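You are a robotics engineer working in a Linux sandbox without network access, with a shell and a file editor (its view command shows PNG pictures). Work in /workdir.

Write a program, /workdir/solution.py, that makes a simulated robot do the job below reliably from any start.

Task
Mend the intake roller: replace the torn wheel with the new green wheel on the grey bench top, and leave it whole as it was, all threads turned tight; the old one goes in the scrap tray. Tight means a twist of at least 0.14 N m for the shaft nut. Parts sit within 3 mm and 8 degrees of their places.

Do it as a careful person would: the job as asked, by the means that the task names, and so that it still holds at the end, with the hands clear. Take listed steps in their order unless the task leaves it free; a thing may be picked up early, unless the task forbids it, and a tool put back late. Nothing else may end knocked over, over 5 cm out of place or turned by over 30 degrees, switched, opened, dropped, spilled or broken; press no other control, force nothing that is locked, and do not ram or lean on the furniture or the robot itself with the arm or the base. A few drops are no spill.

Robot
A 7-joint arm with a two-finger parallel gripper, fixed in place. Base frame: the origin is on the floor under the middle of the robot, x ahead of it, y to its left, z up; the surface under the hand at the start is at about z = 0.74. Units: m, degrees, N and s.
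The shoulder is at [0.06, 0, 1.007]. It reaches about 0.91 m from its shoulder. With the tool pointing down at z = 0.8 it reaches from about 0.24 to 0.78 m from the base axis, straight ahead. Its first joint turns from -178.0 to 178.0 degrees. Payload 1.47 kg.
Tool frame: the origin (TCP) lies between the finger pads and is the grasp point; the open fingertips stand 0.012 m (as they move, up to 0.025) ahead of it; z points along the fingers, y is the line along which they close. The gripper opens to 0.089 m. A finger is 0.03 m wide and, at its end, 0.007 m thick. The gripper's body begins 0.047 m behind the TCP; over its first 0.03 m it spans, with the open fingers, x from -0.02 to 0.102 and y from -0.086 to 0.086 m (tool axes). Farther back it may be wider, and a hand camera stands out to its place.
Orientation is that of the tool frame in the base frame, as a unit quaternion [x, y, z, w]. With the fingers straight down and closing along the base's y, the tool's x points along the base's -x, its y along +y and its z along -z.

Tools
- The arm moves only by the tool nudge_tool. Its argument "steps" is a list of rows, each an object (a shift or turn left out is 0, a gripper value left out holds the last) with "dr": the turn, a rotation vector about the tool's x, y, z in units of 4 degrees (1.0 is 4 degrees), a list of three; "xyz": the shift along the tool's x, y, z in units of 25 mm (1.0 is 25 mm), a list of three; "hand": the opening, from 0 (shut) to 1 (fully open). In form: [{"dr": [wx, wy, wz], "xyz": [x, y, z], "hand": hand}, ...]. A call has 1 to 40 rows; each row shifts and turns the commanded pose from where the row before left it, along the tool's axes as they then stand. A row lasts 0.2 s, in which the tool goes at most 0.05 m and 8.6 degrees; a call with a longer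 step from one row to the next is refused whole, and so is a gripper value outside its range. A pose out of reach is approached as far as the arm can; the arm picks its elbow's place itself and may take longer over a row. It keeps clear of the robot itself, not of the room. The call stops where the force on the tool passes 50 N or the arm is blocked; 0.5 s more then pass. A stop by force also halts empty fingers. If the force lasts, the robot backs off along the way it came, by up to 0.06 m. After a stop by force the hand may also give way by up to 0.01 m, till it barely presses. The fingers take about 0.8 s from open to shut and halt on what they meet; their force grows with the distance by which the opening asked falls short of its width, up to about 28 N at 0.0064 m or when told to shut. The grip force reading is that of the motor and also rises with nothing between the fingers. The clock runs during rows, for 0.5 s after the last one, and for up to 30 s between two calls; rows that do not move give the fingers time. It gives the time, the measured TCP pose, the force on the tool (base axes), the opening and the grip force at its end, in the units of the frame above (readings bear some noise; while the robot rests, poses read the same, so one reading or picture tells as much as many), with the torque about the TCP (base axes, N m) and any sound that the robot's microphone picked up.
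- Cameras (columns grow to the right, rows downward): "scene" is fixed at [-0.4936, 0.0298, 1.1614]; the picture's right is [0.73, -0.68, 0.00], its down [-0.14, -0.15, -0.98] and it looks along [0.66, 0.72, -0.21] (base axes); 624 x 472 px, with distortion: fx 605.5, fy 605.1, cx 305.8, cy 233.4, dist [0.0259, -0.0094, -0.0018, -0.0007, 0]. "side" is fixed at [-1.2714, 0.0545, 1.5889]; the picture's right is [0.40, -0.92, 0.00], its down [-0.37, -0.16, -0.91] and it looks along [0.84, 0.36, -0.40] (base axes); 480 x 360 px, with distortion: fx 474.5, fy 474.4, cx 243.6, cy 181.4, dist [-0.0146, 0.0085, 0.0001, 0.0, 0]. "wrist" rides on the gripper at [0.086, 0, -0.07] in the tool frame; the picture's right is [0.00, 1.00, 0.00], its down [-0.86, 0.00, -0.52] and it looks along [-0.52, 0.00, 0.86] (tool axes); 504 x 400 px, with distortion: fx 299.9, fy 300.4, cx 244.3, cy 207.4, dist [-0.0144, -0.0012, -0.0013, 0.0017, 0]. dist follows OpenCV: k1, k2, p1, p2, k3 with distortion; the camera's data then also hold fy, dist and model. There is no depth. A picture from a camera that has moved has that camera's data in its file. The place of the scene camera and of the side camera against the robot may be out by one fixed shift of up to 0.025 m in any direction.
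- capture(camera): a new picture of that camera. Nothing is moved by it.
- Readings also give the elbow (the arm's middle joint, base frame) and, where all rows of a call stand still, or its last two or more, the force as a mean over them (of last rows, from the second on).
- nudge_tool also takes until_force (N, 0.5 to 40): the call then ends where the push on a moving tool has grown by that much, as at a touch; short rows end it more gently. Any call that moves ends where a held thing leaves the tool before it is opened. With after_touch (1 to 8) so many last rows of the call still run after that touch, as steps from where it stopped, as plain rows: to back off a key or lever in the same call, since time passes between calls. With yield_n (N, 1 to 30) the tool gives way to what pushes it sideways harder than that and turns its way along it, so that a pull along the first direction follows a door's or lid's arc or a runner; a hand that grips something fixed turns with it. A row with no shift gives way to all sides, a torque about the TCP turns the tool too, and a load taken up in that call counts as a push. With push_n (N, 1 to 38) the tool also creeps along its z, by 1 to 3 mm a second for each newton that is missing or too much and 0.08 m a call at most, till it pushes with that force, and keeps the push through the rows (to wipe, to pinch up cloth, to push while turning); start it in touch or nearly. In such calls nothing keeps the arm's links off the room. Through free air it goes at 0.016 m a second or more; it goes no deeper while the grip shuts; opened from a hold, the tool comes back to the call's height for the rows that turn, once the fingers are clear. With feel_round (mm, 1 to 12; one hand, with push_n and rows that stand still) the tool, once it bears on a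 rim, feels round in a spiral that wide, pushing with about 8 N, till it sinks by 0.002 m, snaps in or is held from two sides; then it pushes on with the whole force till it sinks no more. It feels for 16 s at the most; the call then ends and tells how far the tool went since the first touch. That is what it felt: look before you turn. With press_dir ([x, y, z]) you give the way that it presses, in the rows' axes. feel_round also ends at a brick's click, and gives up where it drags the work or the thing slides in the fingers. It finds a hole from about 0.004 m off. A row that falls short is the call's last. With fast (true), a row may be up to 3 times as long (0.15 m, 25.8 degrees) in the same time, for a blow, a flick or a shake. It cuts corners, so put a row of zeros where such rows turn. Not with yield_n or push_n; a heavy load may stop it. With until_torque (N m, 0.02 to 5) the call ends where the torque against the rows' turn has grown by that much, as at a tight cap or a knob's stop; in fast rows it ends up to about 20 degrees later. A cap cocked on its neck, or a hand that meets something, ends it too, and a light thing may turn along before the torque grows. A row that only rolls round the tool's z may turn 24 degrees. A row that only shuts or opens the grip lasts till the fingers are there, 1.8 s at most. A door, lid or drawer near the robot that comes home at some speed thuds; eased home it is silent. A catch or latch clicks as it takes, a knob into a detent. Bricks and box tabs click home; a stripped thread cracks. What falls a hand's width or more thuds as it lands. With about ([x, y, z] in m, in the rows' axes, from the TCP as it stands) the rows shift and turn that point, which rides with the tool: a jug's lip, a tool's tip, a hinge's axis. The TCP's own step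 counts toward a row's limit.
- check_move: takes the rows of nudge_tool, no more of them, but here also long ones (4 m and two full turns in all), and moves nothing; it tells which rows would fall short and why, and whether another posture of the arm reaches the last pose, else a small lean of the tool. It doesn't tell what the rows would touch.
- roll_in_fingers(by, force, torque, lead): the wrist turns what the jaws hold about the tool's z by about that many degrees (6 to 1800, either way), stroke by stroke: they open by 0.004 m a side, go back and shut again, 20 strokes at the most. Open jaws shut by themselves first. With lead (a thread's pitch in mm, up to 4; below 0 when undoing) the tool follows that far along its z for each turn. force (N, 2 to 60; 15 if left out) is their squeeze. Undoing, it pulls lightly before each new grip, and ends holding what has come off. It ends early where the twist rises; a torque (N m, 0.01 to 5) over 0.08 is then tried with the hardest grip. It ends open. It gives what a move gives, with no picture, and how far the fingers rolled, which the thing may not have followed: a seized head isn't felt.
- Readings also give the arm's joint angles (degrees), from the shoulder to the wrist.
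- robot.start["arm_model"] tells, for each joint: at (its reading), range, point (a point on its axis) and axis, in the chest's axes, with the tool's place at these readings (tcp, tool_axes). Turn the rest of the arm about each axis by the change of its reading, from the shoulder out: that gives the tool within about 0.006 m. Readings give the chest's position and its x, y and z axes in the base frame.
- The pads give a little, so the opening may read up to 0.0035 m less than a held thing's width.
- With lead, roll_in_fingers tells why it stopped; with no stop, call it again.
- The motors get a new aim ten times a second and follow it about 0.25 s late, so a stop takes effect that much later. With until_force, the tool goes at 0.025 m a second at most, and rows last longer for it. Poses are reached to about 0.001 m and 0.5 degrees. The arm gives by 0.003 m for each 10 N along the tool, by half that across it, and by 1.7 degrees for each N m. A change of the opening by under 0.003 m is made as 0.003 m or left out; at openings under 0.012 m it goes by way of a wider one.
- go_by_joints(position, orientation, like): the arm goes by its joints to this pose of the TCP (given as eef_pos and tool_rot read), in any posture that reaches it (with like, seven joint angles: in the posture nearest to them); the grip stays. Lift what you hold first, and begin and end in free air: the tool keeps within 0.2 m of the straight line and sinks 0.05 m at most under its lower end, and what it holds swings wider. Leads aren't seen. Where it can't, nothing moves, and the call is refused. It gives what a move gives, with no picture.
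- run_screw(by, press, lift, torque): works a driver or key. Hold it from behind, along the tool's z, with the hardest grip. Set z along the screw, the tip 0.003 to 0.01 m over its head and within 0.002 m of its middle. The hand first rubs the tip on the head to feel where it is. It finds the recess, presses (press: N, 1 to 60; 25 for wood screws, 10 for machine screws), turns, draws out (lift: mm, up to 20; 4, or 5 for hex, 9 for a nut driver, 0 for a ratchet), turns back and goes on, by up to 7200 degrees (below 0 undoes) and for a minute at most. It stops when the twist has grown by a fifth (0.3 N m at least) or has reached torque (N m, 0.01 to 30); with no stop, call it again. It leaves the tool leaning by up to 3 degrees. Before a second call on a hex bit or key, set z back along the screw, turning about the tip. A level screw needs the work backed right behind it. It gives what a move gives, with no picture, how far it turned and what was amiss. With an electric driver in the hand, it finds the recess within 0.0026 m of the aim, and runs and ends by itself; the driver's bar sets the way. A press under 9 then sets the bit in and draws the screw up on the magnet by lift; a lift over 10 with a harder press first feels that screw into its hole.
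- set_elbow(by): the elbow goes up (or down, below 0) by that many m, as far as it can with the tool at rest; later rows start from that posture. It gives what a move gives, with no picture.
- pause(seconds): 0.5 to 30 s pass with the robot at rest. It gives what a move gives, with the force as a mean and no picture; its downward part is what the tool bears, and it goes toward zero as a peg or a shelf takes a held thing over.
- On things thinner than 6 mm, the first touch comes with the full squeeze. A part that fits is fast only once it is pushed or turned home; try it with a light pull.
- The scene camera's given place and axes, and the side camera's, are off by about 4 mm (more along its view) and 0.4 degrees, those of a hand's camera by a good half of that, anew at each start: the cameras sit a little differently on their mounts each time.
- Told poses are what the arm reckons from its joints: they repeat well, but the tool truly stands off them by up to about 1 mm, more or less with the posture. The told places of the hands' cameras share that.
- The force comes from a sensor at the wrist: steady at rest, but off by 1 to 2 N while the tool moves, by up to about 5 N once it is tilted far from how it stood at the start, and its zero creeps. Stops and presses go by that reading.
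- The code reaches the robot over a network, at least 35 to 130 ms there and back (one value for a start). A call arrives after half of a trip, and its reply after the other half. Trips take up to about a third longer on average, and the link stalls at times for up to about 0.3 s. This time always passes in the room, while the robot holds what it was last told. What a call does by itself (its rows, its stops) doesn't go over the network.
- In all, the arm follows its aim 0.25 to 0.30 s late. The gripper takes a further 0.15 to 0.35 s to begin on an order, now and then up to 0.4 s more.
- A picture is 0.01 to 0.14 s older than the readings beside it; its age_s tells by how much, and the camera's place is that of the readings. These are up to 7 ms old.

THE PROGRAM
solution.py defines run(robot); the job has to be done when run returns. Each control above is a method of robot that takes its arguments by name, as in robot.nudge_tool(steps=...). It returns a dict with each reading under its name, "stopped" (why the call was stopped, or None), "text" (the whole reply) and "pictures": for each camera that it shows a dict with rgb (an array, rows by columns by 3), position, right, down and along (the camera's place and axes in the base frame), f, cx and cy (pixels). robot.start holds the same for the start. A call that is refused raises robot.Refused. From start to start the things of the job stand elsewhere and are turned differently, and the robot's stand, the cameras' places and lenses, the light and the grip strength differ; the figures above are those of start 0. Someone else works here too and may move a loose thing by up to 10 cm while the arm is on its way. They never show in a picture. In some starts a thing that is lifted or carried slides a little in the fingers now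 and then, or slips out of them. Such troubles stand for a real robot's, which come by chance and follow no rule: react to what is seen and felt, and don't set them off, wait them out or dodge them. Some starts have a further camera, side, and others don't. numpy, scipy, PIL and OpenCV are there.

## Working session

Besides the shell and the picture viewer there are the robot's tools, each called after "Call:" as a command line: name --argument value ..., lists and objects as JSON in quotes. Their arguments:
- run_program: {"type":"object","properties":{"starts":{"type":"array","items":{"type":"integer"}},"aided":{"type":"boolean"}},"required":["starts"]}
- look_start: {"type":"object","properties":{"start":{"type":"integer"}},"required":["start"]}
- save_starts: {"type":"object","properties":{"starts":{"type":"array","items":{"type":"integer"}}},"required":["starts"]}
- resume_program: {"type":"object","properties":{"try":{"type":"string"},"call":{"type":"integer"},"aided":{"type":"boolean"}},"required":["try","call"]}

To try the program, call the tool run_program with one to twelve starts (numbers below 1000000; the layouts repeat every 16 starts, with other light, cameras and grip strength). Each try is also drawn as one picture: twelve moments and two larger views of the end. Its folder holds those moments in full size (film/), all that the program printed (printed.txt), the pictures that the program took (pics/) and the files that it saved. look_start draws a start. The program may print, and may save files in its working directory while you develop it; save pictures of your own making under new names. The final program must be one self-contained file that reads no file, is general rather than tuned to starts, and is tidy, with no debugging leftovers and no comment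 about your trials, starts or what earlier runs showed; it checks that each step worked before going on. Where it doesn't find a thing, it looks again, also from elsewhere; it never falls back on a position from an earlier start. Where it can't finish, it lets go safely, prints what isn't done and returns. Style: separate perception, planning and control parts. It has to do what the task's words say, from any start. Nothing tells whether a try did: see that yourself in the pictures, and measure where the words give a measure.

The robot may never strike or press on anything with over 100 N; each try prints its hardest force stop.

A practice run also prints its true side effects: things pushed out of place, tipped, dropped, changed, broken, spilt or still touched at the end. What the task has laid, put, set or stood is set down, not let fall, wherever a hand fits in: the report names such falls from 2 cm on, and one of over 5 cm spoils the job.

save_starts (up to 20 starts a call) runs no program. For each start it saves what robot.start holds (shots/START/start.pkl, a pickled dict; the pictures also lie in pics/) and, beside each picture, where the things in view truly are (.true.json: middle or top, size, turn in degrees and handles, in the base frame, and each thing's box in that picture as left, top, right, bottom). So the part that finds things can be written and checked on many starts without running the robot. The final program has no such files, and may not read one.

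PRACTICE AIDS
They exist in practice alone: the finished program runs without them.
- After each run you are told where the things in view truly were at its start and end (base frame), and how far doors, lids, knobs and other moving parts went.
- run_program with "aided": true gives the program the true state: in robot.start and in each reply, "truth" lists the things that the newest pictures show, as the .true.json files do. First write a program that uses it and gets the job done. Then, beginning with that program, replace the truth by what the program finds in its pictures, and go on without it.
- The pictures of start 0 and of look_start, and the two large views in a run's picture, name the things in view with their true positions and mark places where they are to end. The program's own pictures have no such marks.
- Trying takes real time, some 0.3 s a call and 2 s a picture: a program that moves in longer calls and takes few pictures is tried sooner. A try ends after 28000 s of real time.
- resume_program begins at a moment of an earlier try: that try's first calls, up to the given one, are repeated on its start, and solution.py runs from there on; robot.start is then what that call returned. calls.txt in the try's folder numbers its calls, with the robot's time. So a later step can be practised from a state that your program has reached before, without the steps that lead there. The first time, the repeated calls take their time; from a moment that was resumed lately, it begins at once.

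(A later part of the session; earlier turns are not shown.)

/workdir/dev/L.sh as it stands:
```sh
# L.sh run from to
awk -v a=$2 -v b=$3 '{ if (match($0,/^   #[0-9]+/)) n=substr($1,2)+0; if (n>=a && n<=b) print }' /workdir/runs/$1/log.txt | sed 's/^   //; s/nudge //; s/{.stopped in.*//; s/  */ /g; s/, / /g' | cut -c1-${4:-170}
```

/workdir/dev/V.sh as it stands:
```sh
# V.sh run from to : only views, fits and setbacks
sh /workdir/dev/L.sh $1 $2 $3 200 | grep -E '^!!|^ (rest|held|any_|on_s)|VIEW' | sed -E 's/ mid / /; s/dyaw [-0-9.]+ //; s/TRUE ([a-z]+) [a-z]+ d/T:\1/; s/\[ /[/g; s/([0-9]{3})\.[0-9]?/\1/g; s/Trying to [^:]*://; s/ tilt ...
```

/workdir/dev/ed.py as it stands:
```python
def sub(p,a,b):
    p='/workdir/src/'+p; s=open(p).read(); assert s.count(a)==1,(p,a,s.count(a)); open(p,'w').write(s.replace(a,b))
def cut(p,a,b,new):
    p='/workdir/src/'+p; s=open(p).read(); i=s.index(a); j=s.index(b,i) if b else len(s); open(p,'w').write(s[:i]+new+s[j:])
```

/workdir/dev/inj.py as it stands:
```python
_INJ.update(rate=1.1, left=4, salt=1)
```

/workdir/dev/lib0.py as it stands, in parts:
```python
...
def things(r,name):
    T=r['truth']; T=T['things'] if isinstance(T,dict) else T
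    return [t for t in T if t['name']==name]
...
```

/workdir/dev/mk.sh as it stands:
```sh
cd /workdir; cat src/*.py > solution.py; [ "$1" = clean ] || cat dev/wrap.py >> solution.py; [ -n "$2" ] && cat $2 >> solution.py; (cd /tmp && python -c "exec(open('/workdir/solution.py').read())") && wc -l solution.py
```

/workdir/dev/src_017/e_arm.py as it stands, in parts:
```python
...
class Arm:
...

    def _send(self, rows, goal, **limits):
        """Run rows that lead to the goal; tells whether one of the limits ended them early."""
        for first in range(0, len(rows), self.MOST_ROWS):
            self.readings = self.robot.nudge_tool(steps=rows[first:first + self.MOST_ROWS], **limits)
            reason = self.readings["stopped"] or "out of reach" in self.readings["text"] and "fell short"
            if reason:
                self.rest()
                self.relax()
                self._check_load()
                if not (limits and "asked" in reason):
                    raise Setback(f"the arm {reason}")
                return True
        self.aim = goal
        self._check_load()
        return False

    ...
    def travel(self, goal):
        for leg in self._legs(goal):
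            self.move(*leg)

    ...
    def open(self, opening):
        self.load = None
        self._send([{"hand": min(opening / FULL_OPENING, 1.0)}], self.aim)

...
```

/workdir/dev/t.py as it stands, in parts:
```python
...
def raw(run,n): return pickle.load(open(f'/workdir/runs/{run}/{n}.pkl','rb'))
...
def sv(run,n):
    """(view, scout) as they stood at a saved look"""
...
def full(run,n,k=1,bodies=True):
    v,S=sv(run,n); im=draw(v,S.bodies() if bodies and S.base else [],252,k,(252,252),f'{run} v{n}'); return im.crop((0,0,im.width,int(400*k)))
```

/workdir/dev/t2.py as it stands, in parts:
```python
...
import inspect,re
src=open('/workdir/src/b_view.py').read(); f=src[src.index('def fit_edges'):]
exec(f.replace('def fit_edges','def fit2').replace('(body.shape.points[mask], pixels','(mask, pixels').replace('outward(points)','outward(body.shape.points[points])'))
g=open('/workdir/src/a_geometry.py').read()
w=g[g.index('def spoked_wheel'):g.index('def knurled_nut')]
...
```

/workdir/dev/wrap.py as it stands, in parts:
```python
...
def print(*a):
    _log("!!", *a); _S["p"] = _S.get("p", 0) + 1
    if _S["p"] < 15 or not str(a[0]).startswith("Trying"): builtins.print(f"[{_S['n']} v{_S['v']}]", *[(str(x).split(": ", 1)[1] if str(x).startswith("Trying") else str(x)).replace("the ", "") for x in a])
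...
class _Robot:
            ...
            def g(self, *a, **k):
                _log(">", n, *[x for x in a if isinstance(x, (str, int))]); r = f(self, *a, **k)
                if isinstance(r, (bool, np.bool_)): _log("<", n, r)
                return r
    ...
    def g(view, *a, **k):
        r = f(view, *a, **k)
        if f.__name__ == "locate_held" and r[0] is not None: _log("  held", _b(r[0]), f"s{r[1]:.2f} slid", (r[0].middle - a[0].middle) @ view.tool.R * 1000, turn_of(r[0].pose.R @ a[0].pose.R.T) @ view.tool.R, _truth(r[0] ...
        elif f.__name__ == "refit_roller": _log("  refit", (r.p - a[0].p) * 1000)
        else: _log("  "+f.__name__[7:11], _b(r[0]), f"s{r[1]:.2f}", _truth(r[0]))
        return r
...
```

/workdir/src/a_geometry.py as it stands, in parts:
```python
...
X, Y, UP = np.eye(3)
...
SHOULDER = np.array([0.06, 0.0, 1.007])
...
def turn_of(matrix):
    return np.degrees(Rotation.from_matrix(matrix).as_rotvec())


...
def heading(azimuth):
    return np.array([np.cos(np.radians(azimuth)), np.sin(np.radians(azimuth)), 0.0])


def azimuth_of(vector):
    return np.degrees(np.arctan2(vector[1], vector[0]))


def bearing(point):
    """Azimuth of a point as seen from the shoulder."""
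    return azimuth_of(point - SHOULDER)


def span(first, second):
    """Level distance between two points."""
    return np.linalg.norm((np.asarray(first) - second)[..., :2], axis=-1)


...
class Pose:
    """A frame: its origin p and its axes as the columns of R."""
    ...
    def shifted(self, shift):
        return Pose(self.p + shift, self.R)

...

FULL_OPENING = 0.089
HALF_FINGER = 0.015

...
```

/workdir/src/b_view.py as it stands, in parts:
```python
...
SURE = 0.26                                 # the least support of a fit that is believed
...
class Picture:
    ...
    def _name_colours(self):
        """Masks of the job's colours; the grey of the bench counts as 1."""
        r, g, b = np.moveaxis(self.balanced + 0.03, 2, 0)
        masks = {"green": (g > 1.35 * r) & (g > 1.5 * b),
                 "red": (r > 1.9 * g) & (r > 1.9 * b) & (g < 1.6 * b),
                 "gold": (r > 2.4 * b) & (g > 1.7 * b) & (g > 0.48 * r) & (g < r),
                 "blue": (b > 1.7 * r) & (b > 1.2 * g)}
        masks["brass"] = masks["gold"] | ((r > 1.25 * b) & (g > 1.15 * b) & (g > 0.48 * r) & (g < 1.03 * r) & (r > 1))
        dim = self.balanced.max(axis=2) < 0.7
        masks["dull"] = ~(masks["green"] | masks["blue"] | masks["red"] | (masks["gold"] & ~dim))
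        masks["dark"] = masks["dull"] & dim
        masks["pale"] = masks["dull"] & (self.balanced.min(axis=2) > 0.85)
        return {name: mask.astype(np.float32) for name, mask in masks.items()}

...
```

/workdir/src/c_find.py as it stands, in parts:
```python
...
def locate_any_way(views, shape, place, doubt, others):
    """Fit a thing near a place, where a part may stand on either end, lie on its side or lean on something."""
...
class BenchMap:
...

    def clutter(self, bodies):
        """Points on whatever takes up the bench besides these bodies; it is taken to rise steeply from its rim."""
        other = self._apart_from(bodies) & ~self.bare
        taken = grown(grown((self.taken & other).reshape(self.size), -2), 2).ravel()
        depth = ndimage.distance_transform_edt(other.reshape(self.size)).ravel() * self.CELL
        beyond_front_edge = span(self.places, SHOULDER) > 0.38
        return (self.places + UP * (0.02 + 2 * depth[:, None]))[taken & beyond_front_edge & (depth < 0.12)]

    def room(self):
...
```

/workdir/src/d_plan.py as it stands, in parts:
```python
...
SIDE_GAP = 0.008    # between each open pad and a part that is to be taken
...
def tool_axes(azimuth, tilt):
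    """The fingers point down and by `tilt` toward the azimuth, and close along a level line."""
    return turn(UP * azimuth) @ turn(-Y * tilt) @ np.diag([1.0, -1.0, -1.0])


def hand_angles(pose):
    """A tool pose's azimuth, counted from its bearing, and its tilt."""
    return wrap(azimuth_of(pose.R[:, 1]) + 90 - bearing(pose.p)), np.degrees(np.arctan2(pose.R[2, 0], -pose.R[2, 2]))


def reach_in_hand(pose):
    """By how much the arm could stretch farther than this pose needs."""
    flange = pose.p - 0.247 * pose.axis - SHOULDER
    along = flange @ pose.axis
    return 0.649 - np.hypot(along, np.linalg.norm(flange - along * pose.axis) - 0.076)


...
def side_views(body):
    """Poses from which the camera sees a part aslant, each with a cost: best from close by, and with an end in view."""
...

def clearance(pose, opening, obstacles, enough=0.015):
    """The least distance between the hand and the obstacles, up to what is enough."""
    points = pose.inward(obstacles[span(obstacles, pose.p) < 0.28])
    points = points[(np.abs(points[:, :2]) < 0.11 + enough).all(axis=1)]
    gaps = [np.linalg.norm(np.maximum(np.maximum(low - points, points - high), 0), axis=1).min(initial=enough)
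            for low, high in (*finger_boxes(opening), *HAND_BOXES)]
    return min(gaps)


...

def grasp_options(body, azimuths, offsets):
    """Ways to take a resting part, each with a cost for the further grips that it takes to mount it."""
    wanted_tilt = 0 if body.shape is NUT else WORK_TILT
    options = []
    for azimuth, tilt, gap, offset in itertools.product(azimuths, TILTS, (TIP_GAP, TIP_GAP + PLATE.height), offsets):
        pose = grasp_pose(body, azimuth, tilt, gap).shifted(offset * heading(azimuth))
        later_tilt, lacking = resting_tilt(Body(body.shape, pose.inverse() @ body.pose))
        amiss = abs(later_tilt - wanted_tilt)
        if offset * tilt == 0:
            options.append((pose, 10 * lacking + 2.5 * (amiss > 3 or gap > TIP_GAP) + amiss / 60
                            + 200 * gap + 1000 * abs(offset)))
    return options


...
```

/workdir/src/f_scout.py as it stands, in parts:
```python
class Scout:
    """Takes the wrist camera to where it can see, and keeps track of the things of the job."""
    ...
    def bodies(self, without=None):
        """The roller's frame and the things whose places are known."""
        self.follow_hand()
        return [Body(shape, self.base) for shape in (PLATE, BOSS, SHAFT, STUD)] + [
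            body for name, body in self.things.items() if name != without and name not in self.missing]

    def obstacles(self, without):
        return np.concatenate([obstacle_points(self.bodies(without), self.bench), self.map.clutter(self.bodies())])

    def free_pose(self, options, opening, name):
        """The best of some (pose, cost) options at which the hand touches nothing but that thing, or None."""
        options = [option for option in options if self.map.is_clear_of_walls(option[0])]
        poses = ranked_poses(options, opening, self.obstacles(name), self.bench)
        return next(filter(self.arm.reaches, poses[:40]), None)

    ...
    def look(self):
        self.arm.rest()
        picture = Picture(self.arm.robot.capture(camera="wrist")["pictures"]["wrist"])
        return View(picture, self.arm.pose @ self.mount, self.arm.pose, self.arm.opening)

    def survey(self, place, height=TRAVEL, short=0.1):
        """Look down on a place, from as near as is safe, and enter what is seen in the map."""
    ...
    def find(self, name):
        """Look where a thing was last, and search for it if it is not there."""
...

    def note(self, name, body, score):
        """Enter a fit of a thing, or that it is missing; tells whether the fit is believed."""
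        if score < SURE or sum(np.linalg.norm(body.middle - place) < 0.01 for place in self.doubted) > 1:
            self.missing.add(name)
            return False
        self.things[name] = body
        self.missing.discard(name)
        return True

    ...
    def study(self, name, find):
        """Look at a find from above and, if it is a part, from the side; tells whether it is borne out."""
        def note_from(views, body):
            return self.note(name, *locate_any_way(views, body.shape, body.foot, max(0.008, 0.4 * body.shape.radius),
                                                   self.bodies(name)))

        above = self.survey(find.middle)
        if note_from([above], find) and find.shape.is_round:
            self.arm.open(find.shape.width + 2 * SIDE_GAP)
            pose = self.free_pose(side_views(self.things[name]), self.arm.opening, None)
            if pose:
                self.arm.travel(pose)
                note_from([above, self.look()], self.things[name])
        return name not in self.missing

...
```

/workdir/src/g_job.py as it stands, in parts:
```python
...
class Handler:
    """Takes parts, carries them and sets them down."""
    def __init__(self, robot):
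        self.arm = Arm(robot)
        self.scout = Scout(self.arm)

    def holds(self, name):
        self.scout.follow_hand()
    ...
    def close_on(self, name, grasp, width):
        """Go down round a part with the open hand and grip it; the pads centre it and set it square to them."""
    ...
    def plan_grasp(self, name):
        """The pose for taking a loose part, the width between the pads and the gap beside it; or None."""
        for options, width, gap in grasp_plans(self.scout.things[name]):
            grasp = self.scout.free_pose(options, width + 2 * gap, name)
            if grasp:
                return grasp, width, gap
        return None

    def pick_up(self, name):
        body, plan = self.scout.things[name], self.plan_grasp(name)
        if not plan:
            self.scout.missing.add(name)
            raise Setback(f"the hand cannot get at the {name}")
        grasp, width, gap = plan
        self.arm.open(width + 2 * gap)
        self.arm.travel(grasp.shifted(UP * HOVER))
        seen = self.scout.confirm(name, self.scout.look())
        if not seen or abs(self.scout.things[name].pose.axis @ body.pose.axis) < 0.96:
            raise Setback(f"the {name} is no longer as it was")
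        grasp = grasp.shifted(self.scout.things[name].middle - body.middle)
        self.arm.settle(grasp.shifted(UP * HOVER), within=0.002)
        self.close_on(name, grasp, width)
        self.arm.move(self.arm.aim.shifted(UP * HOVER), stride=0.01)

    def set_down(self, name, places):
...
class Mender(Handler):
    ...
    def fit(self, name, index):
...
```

```bash
cd /workdir; grep -l "leant" runs/0*/log.txt; cd dev; cat > e7.py <<'E'
from ed import *
sub('a_geometry.py','''FULL_OPENING = 0.089
''','''WRIST_BACK, WRIST_ASIDE = 0.247, 0.076      # from the TCP to the middle of the wrist, along and across the tool
WRIST_RADIUS = 0.055
FULL_OPENING = 0.089
''')
sub('d_plan.py','pose.p - 0.247 * pose.axis - SHOULDER','pose.p - WRIST_BACK * pose.axis - SHOULDER')
sub('d_plan.py','pose.axis) - 0.076)','pose.axis) - WRIST_ASIDE)')
sub('d_plan.py','''def clearance(pose, opening, obstacles, enough=0.015):
    """The least distance between the hand and the obstacles, up to what is enough."""
''','''def forearm_points(pose):
    """Points along the forearm from the wrist up, as low as it may lie."""
    back = -heading(bearing(pose.p))
    aside = back - (back @ pose.axis) * pose.axis
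    wrist = pose.p - WRIST_BACK * pose.axis + WRIST_ASIDE * aside / np.linalg.norm(aside)
    return np.linspace(wrist, wrist + 0.15 * back + 0.06 * UP, 5)


def clearance(pose, opening, obstacles, enough=0.015):
    """The least distance between the hand or the forearm and the obstacles, up to what is enough."""
''')
sub('d_plan.py','''    return min(gaps)
''','''    return min(*gaps, cdist(forearm_points(pose), obstacles).min() - WRIST_RADIUS)
''')
sub('c_find.py','''        beyond_front_edge = span(self.places, SHOULDER) > 0.38
        return (self.places + UP * (0.02 + 2 * depth[:, None]))[taken & beyond_front_edge & (depth < 0.12)]
''','''        return (self.places + UP * (0.02 + 2 * depth[:, None]))[taken & self._beyond_front_edge() & (depth < 0.12)]
''')
sub('c_find.py','''    def clutter(self, bodies):''','''    def _beyond_front_edge(self):
        """The places that have bench between them and the robot."""
        radius, sector = span(self.places, SHOULDER), (azimuth_of((self.places - SHOULDER).T) // 4).astype(int)
        front = np.full(90, 0.6)
        np.minimum.at(front, sector[self.once_bare], radius[self.once_bare])
        return radius > front[sector] + 0.04

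    def clutter(self, bodies):''')
sub('e_arm.py','''            reason = self.readings["stopped"] or "out of reach" in self.readings["text"] and "fell short"
            if reason:
''','''            reason = self._complaint()
            if reason:
''')
sub('e_arm.py','''    def _send(self''','''    def _complaint(self):
        """Why the last move did not go as it was asked, or None."""
        if "leant on" in self.readings["text"]:
            return "touched something"
        return self.readings["stopped"] or ("fell short" if "out of reach" in self.readings["text"] else None)

    def _send(self''')
sub('b_view.py','''        masks["dull"] = ~(masks["green"] | masks["blue"] | masks["red"] | (masks["gold"] & ~dim))''','''        masks["dull"] = ~(masks["green"] | masks["blue"] | masks["red"] | ((r > 1.55 * b) & ~dim))''')
sub('f_scout.py','''    def note(self, name, body, score):''','''    def note(self, name, body, score, least=SURE):''')
sub('f_scout.py','if score < SURE or sum','if score < least or sum')
cut('f_scout.py','        def note_from(views, body):','        return name not in self.missing','''        def fit(views, body):
            return locate_any_way(views, body.shape, body.foot, max(0.008, 0.4 * body.shape.radius), self.bodies(name))

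        above = self.survey(find.middle)
        if self.note(name, *fit([above], find)) and find.shape.is_round:
            self.arm.open(find.shape.width + 2 * SIDE_GAP)
            pose = self.free_pose(side_views(self.things[name]), self.arm.opening, None)
            if pose:
                self.arm.travel(pose)
                self.note(name, *fit([above, self.look()], self.things[name]), least=1.25 * SURE)
''')
sub('g_job.py','''        self.scout = Scout(self.arm)
''','''        self.scout = Scout(self.arm)
        self.failed_grasps = []
''')
sub('g_job.py','''            grasp = self.scout.free_pose(options, width + 2 * gap, name)
''','''            grasp = self.scout.free_pose(shunning(options, self.failed_grasps), width + 2 * gap, name)
''')
sub('g_job.py','''        grasp, width, gap = plan
''','''        grasp, width, gap = plan
        self.failed_grasps.append(grasp)
''')
sub('g_job.py','''        self.close_on(name, grasp, width)
''','''        self.close_on(name, grasp, width)
        self.failed_grasps.clear()
''')
sub('d_plan.py','''def grasp_options(''','''def shunning(options, failures):
    """The same (pose, cost) options, with those that are much like a failed pose made dearer."""
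    def are_alike(first, second):
        return span(first.p, second.p) < 0.02 and np.linalg.norm(turn_of(first.R.T @ second.R)) < 25

    return [(pose, cost + 2 * sum(are_alike(pose, failure) for failure in failures)) for pose, cost in options]


def grasp_options(''')
E
python e7.py; cd ..; cat > dev/t21.py <<'E'
exec(open('/workdir/dev/t.py').read())
v,S=sv('018_start51',47); S.arm.reaches=lambda p:True
H=Handler.__new__(Handler); H.scout=S; H.failed_grasps=[]
P=Pose(np.array([218.4,781.7,780.1])/1000,tool_axes(bearing(np.array([.2184,.7817,0]))-10.1,31.9)); print(clearance(P,0.066,S.obstacles('new wheel')))
for k in range(3):
    t0=time.time(); g=H.plan_grasp('new wheel'); print(g and (g[0].p*1000,hand_angles(g[0])),time.time()-t0)
    if g: H.failed_grasps.append(g[0])
# forearm gap at the poses of the clean runs
for r in ['018_start53','018_start45','018_start54','017_start39']:
    out=[]
    for n in range(9,60):
        if not os.path.exists(f'/workdir/runs/{r}/v{n}.pkl'): continue
        if raw(r,f'v{n}')['state']['eef_pos'][2]>0.85: continue
        v,S=sv(r,n); out.append(cdist(forearm_points(v.tool.shifted(-UP*0.05)),S.obstacles(None)).min()-WRIST_RADIUS)
    print(r,np.sort(out)[:6]*1000)
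E
python dev/t21.py
```

```text
runs/018_start51/log.txt
-0.014128665952640194
(array([223.22, 778.35, 769.09]), (np.float64(20.23953447406194), np.float64(31.0))) 0.21056389808654785
(array([223.22, 778.35, 769.09]), (np.float64(20.23953447406194), np.float64(31.0))) 0.21952390670776367
(array([223.22, 778.35, 769.09]), (np.float64(20.23953447406194), np.float64(31.0))) 0.19970273971557617
018_start53 [113.16 144.76 145.62 151.99 164.75 165.2 ]
018_start45 [ 42.5  115.41 115.71 131.39 141.93 142.87]
018_start54 [ 78.52  82.4  139.53 146.   146.52 148.92]
017_start39 [ 93.35  95.94  96.55  99.73 102.99 105.74]
```

```bash
cd /workdir; sh dev/mk.sh dev dev/inj.py; rm -rf runs/00* runs/010* runs/011* runs/012*
```

```text
2021 solution.py
```

Call:
run_program --starts '[47,48,50,55,56,57,58,59]' --aided true

```text
start 47: the program ran to its end; ended at 844 s after 525 calls; force stops 0; side effects: none; picture: runs/019_start47/film.png
truly, at the start (base frame, m): roller pulley middle [0.599, -0.341, 0.778], turned -135.0 degrees; green wheel middle [0.599, -0.341, 0.797], turned -135.0 degrees; hex spacer middle [0.599, -0.341, 0.818], turned -135.0 degrees; green wheel middle [0.713, -0.384, 0.751], turned -149.0 degrees; hex spacer middle [0.599, -0.341, 0.86], turned -135.0 degrees; green wheel middle [0.599, -0.341, 0.88], turned -135.0 degrees; shaft collar middle [0.599, -0.341, 0.897], turned -135.0 degrees; shaft nut middle [0.599, -0.341, 0.912], turned -135.0 degrees; torn wheel middle [0.599, -0.341, 0.839], turned -135.0 degrees; scrap tray top [0.426, -0.435, 0.744], turned -166.0 degrees
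truly, at the end (base frame, m): roller pulley middle [0.599, -0.341, 0.778], turned -135.0 degrees; green wheel middle [0.599, -0.341, 0.797], turned -135.0 degrees; hex spacer middle [0.599, -0.341, 0.818], turned -135.0 degrees; green wheel middle [0.599, -0.342, 0.839], turned -135.0 degrees; hex spacer middle [0.599, -0.341, 0.859], turned -75.0 degrees; green wheel middle [0.599, -0.341, 0.88], turned -135.0 degrees; shaft collar middle [0.599, -0.341, 0.897], turned -135.0 degrees; shaft nut middle [0.599, -0.341, 0.912], turned -47.0 degrees; torn wheel middle [0.424, -0.436, 0.755], turned -177.0 degrees; scrap tray top [0.426, -0.435, 0.744], turned -166.0 degrees; scrap tray middle [0.426, -0.435, 0.76], turned -166.0 degrees; intake roller leaflet middle [0.795, -0.582, 0.873], turned -135.0 degrees; guard nut middle [0.786, -0.119, 0.758], turned -135.0 degrees; guard nut middle [0.821, -0.084, 0.758], turned -135.0 degrees; fuse guard middle [0.893, -0.12, 0.763], turned -135.0 degrees; guard board middle [0.867, -0.095, 0.751], turned -135.0 degrees
[104 v11] INJECT nut [ 560.9 -197.   780.2]
[107 v11] part has left fingers.
[190 v21] INJECT upper spacer [ 543.3 -143.9  970.6]
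[193 v21] part has left fingers.
[277 v32] INJECT upper spacer [ 679.8 -180.5  970.7]
[280 v32] part has left fingers.
[327 v38] INJECT upper spacer [ 454.5 -186.4  813.3]
[330 v38] part has left fingers.
[525 v55] The roller is mended.

start 48: the program ran to its end; ended at 795 s after 470 calls; force stops 0; side effects: none; picture: runs/019_start48/film.png
truly, at the start (base frame, m): roller pulley middle [0.018, 0.665, 0.778], turned 0.0 degrees; green wheel middle [0.018, 0.665, 0.797], turned 0.0 degrees; hex spacer middle [0.017, 0.665, 0.818], turned 0.0 degrees; green wheel middle [0.164, 0.619, 0.751], turned 108.0 degrees; hex spacer middle [0.017, 0.665, 0.86], turned 0.0 degrees; green wheel middle [0.017, 0.665, 0.88], turned 0.0 degrees; shaft collar middle [0.017, 0.665, 0.897], turned 0.0 degrees; shaft nut middle [0.017, 0.665, 0.912], turned 0.0 degrees; torn wheel middle [0.017, 0.665, 0.839], turned 0.0 degrees; scrap tray top [0.353, 0.672, 0.744], turned -6.0 degrees
truly, at the end (base frame, m): roller pulley middle [0.018, 0.665, 0.778], turned 0.0 degrees; green wheel middle [0.018, 0.665, 0.797], turned 0.0 degrees; hex spacer middle [0.018, 0.665, 0.818], turned 0.0 degrees; green wheel middle [0.018, 0.665, 0.839], turned 121.0 degrees; hex spacer middle [0.018, 0.665, 0.86], turned 1.0 degrees; green wheel middle [0.017, 0.665, 0.88], turned 0.0 degrees; shaft collar middle [0.017, 0.665, 0.897], turned 0.0 degrees; shaft nut middle [0.017, 0.665, 0.912], turned 91.0 degrees; torn wheel middle [0.352, 0.673, 0.755], turned -12.0 degrees; intake roller leaflet middle [-0.092, 0.891, 0.873], turned 5.0 degrees; guard nut middle [-0.271, 0.64, 0.758], turned 0.0 degrees; guard nut middle [-0.321, 0.64, 0.758], turned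 0.0 degrees; scrap tray middle [0.353, 0.672, 0.76], turned -6.0 degrees; fuse guard middle [-0.346, 0.716, 0.763], turned 0.0 degrees; guard board middle [-0.346, 0.68, 0.751], turned 0.0 degrees; white standoff middle [-0.371, 0.64, 0.768], turned 0.0 degrees
[128 v14] INJECT collar [-51.9 530.7 822.3]
[131 v14] part has left fingers.
[160 v18] INJECT top wheel [ 51.4 440.  819.6]
[163 v18] part has left fingers.
[192 v22] INJECT upper spacer [228.4 511.1 853. ]
[195 v22] part has left fingers.
[280 v33] INJECT upper spacer [229.8 521.2 970.7]
[283 v33] part has left fingers.
[470 v50] The roller is mended.

start 50: the program ran to its end; ended at 1137 s after 656 calls; force stops 0; side effects: none; picture: runs/019_start50/film.png
truly, at the start (base frame, m): roller pulley middle [0.565, 0.183, 0.778], turned -90.0 degrees; green wheel middle [0.565, 0.183, 0.797], turned -90.0 degrees; hex spacer middle [0.565, 0.183, 0.818], turned -90.0 degrees; green wheel middle [0.471, 0.166, 0.751], turned 107.0 degrees; hex spacer middle [0.565, 0.183, 0.86], turned -90.0 degrees; green wheel middle [0.565, 0.183, 0.88], turned -90.0 degrees; shaft collar middle [0.565, 0.183, 0.897], turned -90.0 degrees; shaft nut middle [0.565, 0.183, 0.912], turned -90.0 degrees; torn wheel middle [0.565, 0.183, 0.839], turned -90.0 degrees; scrap tray top [0.499, -0.091, 0.744], turned -8.0 degrees; scrap tray middle [0.499, -0.091, 0.76], turned -8.0 degrees
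truly, at the end (base frame, m): roller pulley middle [0.565, 0.183, 0.778], turned -90.0 degrees; green wheel middle [0.565, 0.183, 0.797], turned -90.0 degrees; hex spacer middle [0.565, 0.183, 0.818], turned -90.0 degrees; green wheel middle [0.565, 0.183, 0.839], turned -30.0 degrees; hex spacer middle [0.565, 0.183, 0.859], turned -89.0 degrees; green wheel middle [0.565, 0.183, 0.88], turned -89.0 degrees; shaft collar middle [0.565, 0.183, 0.897], turned -90.0 degrees; shaft nut middle [0.565, 0.183, 0.912], turned 0.0 degrees; torn wheel middle [0.498, -0.091, 0.755], turned -117.0 degrees; scrap tray top [0.5, -0.092, 0.744], turned -8.0 degrees; intake roller leaflet middle [0.78, 0.164, 0.873], turned -75.0 degrees; scrap tray middle [0.5, -0.092, 0.76], turned -8.0 degrees; guard nut middle [0.54, 0.472, 0.758], turned -90.0 degrees; guard nut middle [0.54, 0.522, 0.758], turned -90.0 degrees; fuse guard middle [0.616, 0.547, 0.763], turned -90.0 degrees; guard board middle [0.58, 0.547, 0.751], turned -90.0 degrees
[239 v27] INJECT new wheel [459.8 161.3 968.4]
[242 v27] part has left fingers.
[286 v34] new wheel needs a new grip.
[304 v36] INJECT new wheel [530.8 115.8 967.7]
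[307 v36] part has left fingers.
[344 v42] INJECT new wheel [469.7  72.4 815.3]
[347 v42] part has left fingers.
[375 v46] INJECT new wheel [410.3  68.4 937.9]
[378 v46] part has left fingers.
[420 v53] new wheel needs a new grip.
[452 v58] new wheel needs a new grip.
[656 v76] The roller is mended.

start 55: the program ran to its end; ended at 484 s after 289 calls; force stops 0; side effects: ir wheel2 on the floor; picture: runs/019_start55/film.png
truly, at the start (base frame, m): roller pulley middle [0.665, 0.182, 0.778], turned -90.0 degrees; green wheel middle [0.665, 0.182, 0.797], turned -90.0 degrees; hex spacer middle [0.665, 0.183, 0.818], turned -90.0 degrees; green wheel middle [0.767, 0.14, 0.751], turned 34.0 degrees; hex spacer middle [0.665, 0.183, 0.86], turned -90.0 degrees; green wheel middle [0.665, 0.183, 0.88], turned -90.0 degrees; shaft collar middle [0.665, 0.183, 0.897], turned -90.0 degrees; shaft nut middle [0.665, 0.183, 0.912], turned -90.0 degrees; torn wheel middle [0.665, 0.183, 0.839], turned -90.0 degrees; scrap tray top [0.65, -0.129, 0.744], turned -57.0 degrees
truly, at the end (base frame, m): roller pulley middle [0.665, 0.183, 0.778], turned -90.0 degrees; green wheel middle [0.665, 0.183, 0.797], turned -90.0 degrees; hex spacer middle [0.665, 0.183, 0.818], turned -90.0 degrees; green wheel middle [0.767, 0.14, 0.751], turned 34.0 degrees; hex spacer middle [0.665, 0.183, 0.86], turned -90.0 degrees; green wheel middle [-0.323, -0.342, 0.011], turned 175.0 degrees; shaft collar middle [0.581, 0.038, 0.746], turned -103.0 degrees; shaft nut middle [0.526, 0.248, 0.747], turned -115.0 degrees; torn wheel middle [0.665, 0.183, 0.839], turned -90.0 degrees
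[152 v17] INJECT top wheel [586.8 266.9 969.6]
[155 v17] part has left fingers.
[188 v27] top wheel is not in sight.
[221 v37] top wheel is not in sight.
[254 v47] top wheel is not in sight.
[288 v57] top wheel is not in sight.
[288 v57] Not done: take off top wheel, and all that follows it.

start 56: the program ran to its end; ended at 1017 s after 596 calls; force stops 0; side effects: none; picture: runs/019_start56/film.png
truly, at the start (base frame, m): roller pulley middle [0.483, 0.458, 0.778], turned -45.0 degrees; green wheel middle [0.483, 0.458, 0.797], turned -45.0 degrees; hex spacer middle [0.483, 0.458, 0.818], turned -45.0 degrees; green wheel middle [0.53, 0.541, 0.751], turned -51.0 degrees; hex spacer middle [0.483, 0.458, 0.86], turned -45.0 degrees; green wheel middle [0.483, 0.458, 0.88], turned -45.0 degrees; shaft collar middle [0.483, 0.458, 0.897], turned -45.0 degrees; shaft nut middle [0.483, 0.458, 0.912], turned -45.0 degrees; torn wheel middle [0.483, 0.458, 0.839], turned -45.0 degrees; scrap tray top [0.605, 0.304, 0.744], turned 76.0 degrees
truly, at the end (base frame, m): roller pulley middle [0.483, 0.458, 0.778], turned -45.0 degrees; green wheel middle [0.483, 0.458, 0.797], turned -45.0 degrees; hex spacer middle [0.483, 0.458, 0.818], turned -45.0 degrees; green wheel middle [0.483, 0.458, 0.839], turned 15.0 degrees; hex spacer middle [0.483, 0.458, 0.859], turned -47.0 degrees; green wheel middle [0.483, 0.458, 0.88], turned -45.0 degrees; shaft collar middle [0.482, 0.458, 0.897], turned -45.0 degrees; shaft nut middle [0.483, 0.458, 0.912], turned -167.0 degrees; torn wheel middle [0.606, 0.305, 0.755], turned -19.0 degrees; scrap tray top [0.606, 0.304, 0.744], turned 76.0 degrees; scrap tray middle [0.606, 0.304,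 0.76], turned 76.0 degrees; intake roller leaflet middle [0.649, 0.67, 0.873], turned -51.0 degrees; guard nut middle [0.261, 0.645, 0.758], turned -45.0 degrees; guard nut middle [0.225, 0.68, 0.758], turned -45.0 degrees; fuse guard middle [0.261, 0.751, 0.763], turned -45.0 degrees; guard board middle [0.236, 0.726, 0.751], turned -45.0 degrees
[100 v11] INJECT nut [416.9 463.5 970.2]
[103 v11] part has left fingers.
[197 v23] INJECT upper spacer [430.6 272.6 794.3]
[200 v23] part has left fingers.
[226 v27] INJECT middle wheel [476.4 450.5 919.8]
[229 v27] part has left fingers.
[276 v33] INJECT new wheel [535.3 336.9 969.8]
[279 v33] part has left fingers.
[320 v40] new wheel needs a new grip.
[354 v45] new wheel needs a new grip.
[491 v62] nut needs a new grip.
[596 v68] The roller is mended.

start 57: the program ran to its end; ended at 1088 s after 643 calls; force stops 0; side effects: none; picture: runs/019_start57/film.png
truly, at the start (base frame, m): roller pulley middle [0.528, -0.341, 0.778], turned -135.0 degrees; green wheel middle [0.528, -0.341, 0.797], turned -135.0 degrees; hex spacer middle [0.528, -0.341, 0.818], turned -135.0 degrees; green wheel middle [0.438, -0.464, 0.751], turned -1.0 degrees; hex spacer middle [0.528, -0.341, 0.86], turned -135.0 degrees; green wheel middle [0.528, -0.341, 0.88], turned -135.0 degrees; shaft collar middle [0.528, -0.341, 0.897], turned -135.0 degrees; shaft nut middle [0.528, -0.341, 0.912], turned -135.0 degrees; torn wheel middle [0.528, -0.341, 0.839], turned -135.0 degrees; scrap tray top [0.365, -0.609, 0.744], turned -165.0 degrees
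truly, at the end (base frame, m): roller pulley middle [0.528, -0.341, 0.778], turned -135.0 degrees; green wheel middle [0.528, -0.341, 0.797], turned -135.0 degrees; hex spacer middle [0.528, -0.341, 0.818], turned -135.0 degrees; green wheel middle [0.529, -0.341, 0.839], turned -15.0 degrees; hex spacer middle [0.529, -0.341, 0.86], turned -135.0 degrees; green wheel middle [0.529, -0.341, 0.88], turned -135.0 degrees; shaft collar middle [0.528, -0.341, 0.897], turned -135.0 degrees; shaft nut middle [0.528, -0.341, 0.912], turned -6.0 degrees; torn wheel middle [0.365, -0.609, 0.755], turned -170.0 degrees; intake roller leaflet middle [0.726, -0.485, 0.873], turned -136.0 degrees; guard nut middle [0.715, -0.119, 0.758], turned -135.0 degrees; scrap tray middle [0.366, -0.609, 0.76], turned -165.0 degrees; guard nut middle [0.751, -0.084, 0.758], turned -135.0 degrees; fuse guard middle [0.822, -0.12, 0.763], turned -135.0 degrees; guard board middle [0.797, -0.095, 0.751], turned -135.0 degrees; white standoff middle [0.786, -0.049, 0.768], turned -135.0 degrees
[110 v12] part has left fingers.
[218 v25] INJECT middle wheel [ 361.6 -599.1  826.5]
[221 v25] part has left fingers.
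[284 v35] INJECT new wheel [ 524.2 -332.3  971.1]
[287 v35] part has left fingers.
[319 v39] upper spacer is no longer as it was.
[352 v44] INJECT upper spacer [ 520.7 -336.3  970.6]
[355 v44] part has left fingers.
[391 v50] INJECT upper spacer [ 524.  -332.4  959.2]
[394 v50] part has left fingers.
[504 v63] nut needs a new grip.
[537 v68] nut needs a new grip.
[643 v74] The roller is mended.

start 58: the program ran to its end; ended at 986 s after 564 calls; force stops 0; side effects: none; picture: runs/019_start58/film.png
truly, at the start (base frame, m): roller pulley middle [0.599, -0.341, 0.778], turned -135.0 degrees; green wheel middle [0.599, -0.341, 0.797], turned -135.0 degrees; hex spacer middle [0.599, -0.341, 0.818], turned -135.0 degrees; green wheel middle [0.529, -0.479, 0.751], turned -18.0 degrees; hex spacer middle [0.599, -0.341, 0.86], turned -135.0 degrees; green wheel middle [0.599, -0.341, 0.88], turned -135.0 degrees; shaft collar middle [0.599, -0.341, 0.897], turned -135.0 degrees; shaft nut middle [0.599, -0.341, 0.912], turned -135.0 degrees; torn wheel middle [0.599, -0.341, 0.839], turned -135.0 degrees; scrap tray top [0.425, -0.556, 0.744], turned -143.0 degrees
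truly, at the end (base frame, m): roller pulley middle [0.599, -0.342, 0.778], turned -135.0 degrees; green wheel middle [0.599, -0.342, 0.797], turned -135.0 degrees; hex spacer middle [0.599, -0.342, 0.818], turned -135.0 degrees; green wheel middle [0.599, -0.342, 0.839], turned 45.0 degrees; hex spacer middle [0.599, -0.342, 0.86], turned 45.0 degrees; green wheel middle [0.599, -0.341, 0.88], turned -135.0 degrees; shaft collar middle [0.599, -0.341, 0.897], turned -137.0 degrees; shaft nut middle [0.599, -0.341, 0.912], turned -48.0 degrees; torn wheel middle [0.424, -0.556, 0.755], turned -154.0 degrees; scrap tray top [0.425, -0.556, 0.744], turned -143.0 degrees; intake roller leaflet middle [0.728, -0.629, 0.873], turned -136.0 degrees; scrap tray middle [0.425, -0.556, 0.76], turned -143.0 degrees; guard nut middle [0.786, -0.119, 0.758], turned -135.0 degrees; guard nut middle [0.821, -0.084, 0.758], turned -135.0 degrees; fuse guard middle [0.893, -0.12, 0.763], turned -135.0 degrees; guard board middle [0.867, -0.095, 0.751], turned -135.0 degrees
[103 v11] INJECT nut [ 599.2 -341.4  948.7]
[106 v11] arm stopped in row: injected drop.
[194 v21] INJECT upper spacer [ 396.5 -381.3  970.2]
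[197 v21] part has left fingers.
[252 v29] INJECT new wheel [ 528.8 -468.   969.8]
[255 v29] part has left fingers.
[312 v37] INJECT upper spacer [ 532.6 -102.4  969.4]
[315 v37] part has left fingers.
[358 v44] upper spacer needs a new grip.
[402 v49] fingers did not close on top wheel.
[564 v63] The roller is mended.

start 59: the program ran to its end; ended at 1046 s after 618 calls; force stops 0; side effects: none; picture: runs/019_start59/film.png
truly, at the start (base frame, m): roller pulley middle [0.458, -0.483, 0.778], turned -135.0 degrees; green wheel middle [0.458, -0.483, 0.797], turned -135.0 degrees; hex spacer middle [0.458, -0.483, 0.818], turned -135.0 degrees; green wheel middle [0.438, -0.602, 0.751], turned 124.0 degrees; hex spacer middle [0.458, -0.483, 0.86], turned -135.0 degrees; green wheel middle [0.458, -0.483, 0.88], turned -135.0 degrees; shaft collar middle [0.458, -0.483, 0.897], turned -135.0 degrees; shaft nut middle [0.458, -0.483, 0.912], turned -135.0 degrees; torn wheel middle [0.458, -0.483, 0.839], turned -135.0 degrees; scrap tray top [0.24, -0.744, 0.744], turned -120.0 degrees
truly, at the end (base frame, m): roller pulley middle [0.458, -0.483, 0.778], turned -135.0 degrees; green wheel middle [0.458, -0.483, 0.797], turned -135.0 degrees; hex spacer middle [0.458, -0.483, 0.818], turned -135.0 degrees; green wheel middle [0.458, -0.483, 0.839], turned 105.0 degrees; hex spacer middle [0.458, -0.483, 0.859], turned -134.0 degrees; green wheel middle [0.458, -0.483, 0.88], turned 45.0 degrees; shaft collar middle [0.458, -0.483, 0.897], turned -136.0 degrees; shaft nut middle [0.458, -0.483, 0.912], turned -51.0 degrees; torn wheel middle [0.24, -0.744, 0.755], turned -116.0 degrees; scrap tray top [0.24, -0.744, 0.744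], turned -120.0 degrees; intake roller leaflet middle [0.604, -0.69, 0.873], turned -139.0 degrees; guard nut middle [0.644, -0.261, 0.758], turned -135.0 degrees; guard nut middle [0.68, -0.225, 0.758], turned -135.0 degrees; scrap tray middle [0.24, -0.744, 0.76], turned -120.0 degrees; fuse guard middle [0.751, -0.261, 0.763], turned -135.0 degrees; guard board middle [0.726, -0.236, 0.751], turned -135.0 degrees
[161 v18] INJECT top wheel [ 234.4 -547.7  782.1]
[164 v18] arm stopped in row: injected drop.
[312 v35] INJECT top wheel [ 405.7 -421.   970.6]
[315 v35] part has left fingers.
[347 v40] part has left fingers.
[393 v46] INJECT top wheel [ 506.6 -273.7  868.2]
[396 v46] part has left fingers.
[423 v50] INJECT top wheel [ 509.  -246.8  816.3]
[426 v50] part has left fingers.
[507 v60] nut is no longer as it was.
[618 v68] The roller is mended.
```

```bash
cd /workdir && ls && ls dev && wc -l src/*.py && cat dev/mk.sh && sh dev/V.sh 019_start56 455 495 | cut -c1-220
```

```text
dev
pics
runs
shots
solution.py
src
start0
L.sh
V.sh
cal0.pkl
cal6.pkl
e1.py
e2.py
e3.py
e4.py
e5.py
e6.py
e7.py
ed.py
f.py
geo.py
inj.py
j.py
j2.py
lg.sh
lib0.py
m_scene.png
m_side.png
m_wrist.png
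mk.sh
mont.py
src_013
src_017
state.py
t.py
t1.py
t10.py
t11.py
t12.py
t13.py
t14.py
t15.py
t16.py
t17.py
t18.py
t19.py
t2.py
t20.py
t21.py
t3.py
t4.py
t5.py
t6.py
t7.py
t8.py
t9.py
v.py
wrap.py
x.py
z.png
  311 src/a_geometry.py
  283 src/b_view.py
  367 src/c_find.py
  219 src/d_plan.py
  198 src/e_arm.py
  183 src/f_scout.py
  364 src/g_job.py
 1925 total
cd /workdir; cat src/*.py > solution.py; [ "$1" = clean ] || cat dev/wrap.py >> solution.py; [ -n "$2" ] && cat $2 >> solution.py; (cd /tmp && python -c "exec(open('/workdir/solution.py').read())") && wc -l solution.py
 VIEW v58| rest NUT [435 465 755 ] y-0 t3 s0.60 T:shaft [1.8 1.5 -0. ] t0
v59| rest NUT [434 464 755 ] y-0 t3 s0.46 T:shaft [0.7 0.6 0. ] t0
v60
v61| held NUT [323 457 799] y68 t3 s0.53 slid [0.5 0.1 -0.9] [-0.4 -2.6 0.4] T:shaft [0.3 0.2 1.1] t3
v62| rest NUT [323 458 747] y68 t0 s0.53 T:shaft [0.4 0.5 0.8] t0|!!  the nut needs a new grip.
v63| rest NUT [324 458 747] y68 t0 s0.60 T:shaft [1.2 0.9 0.8] t0|
```

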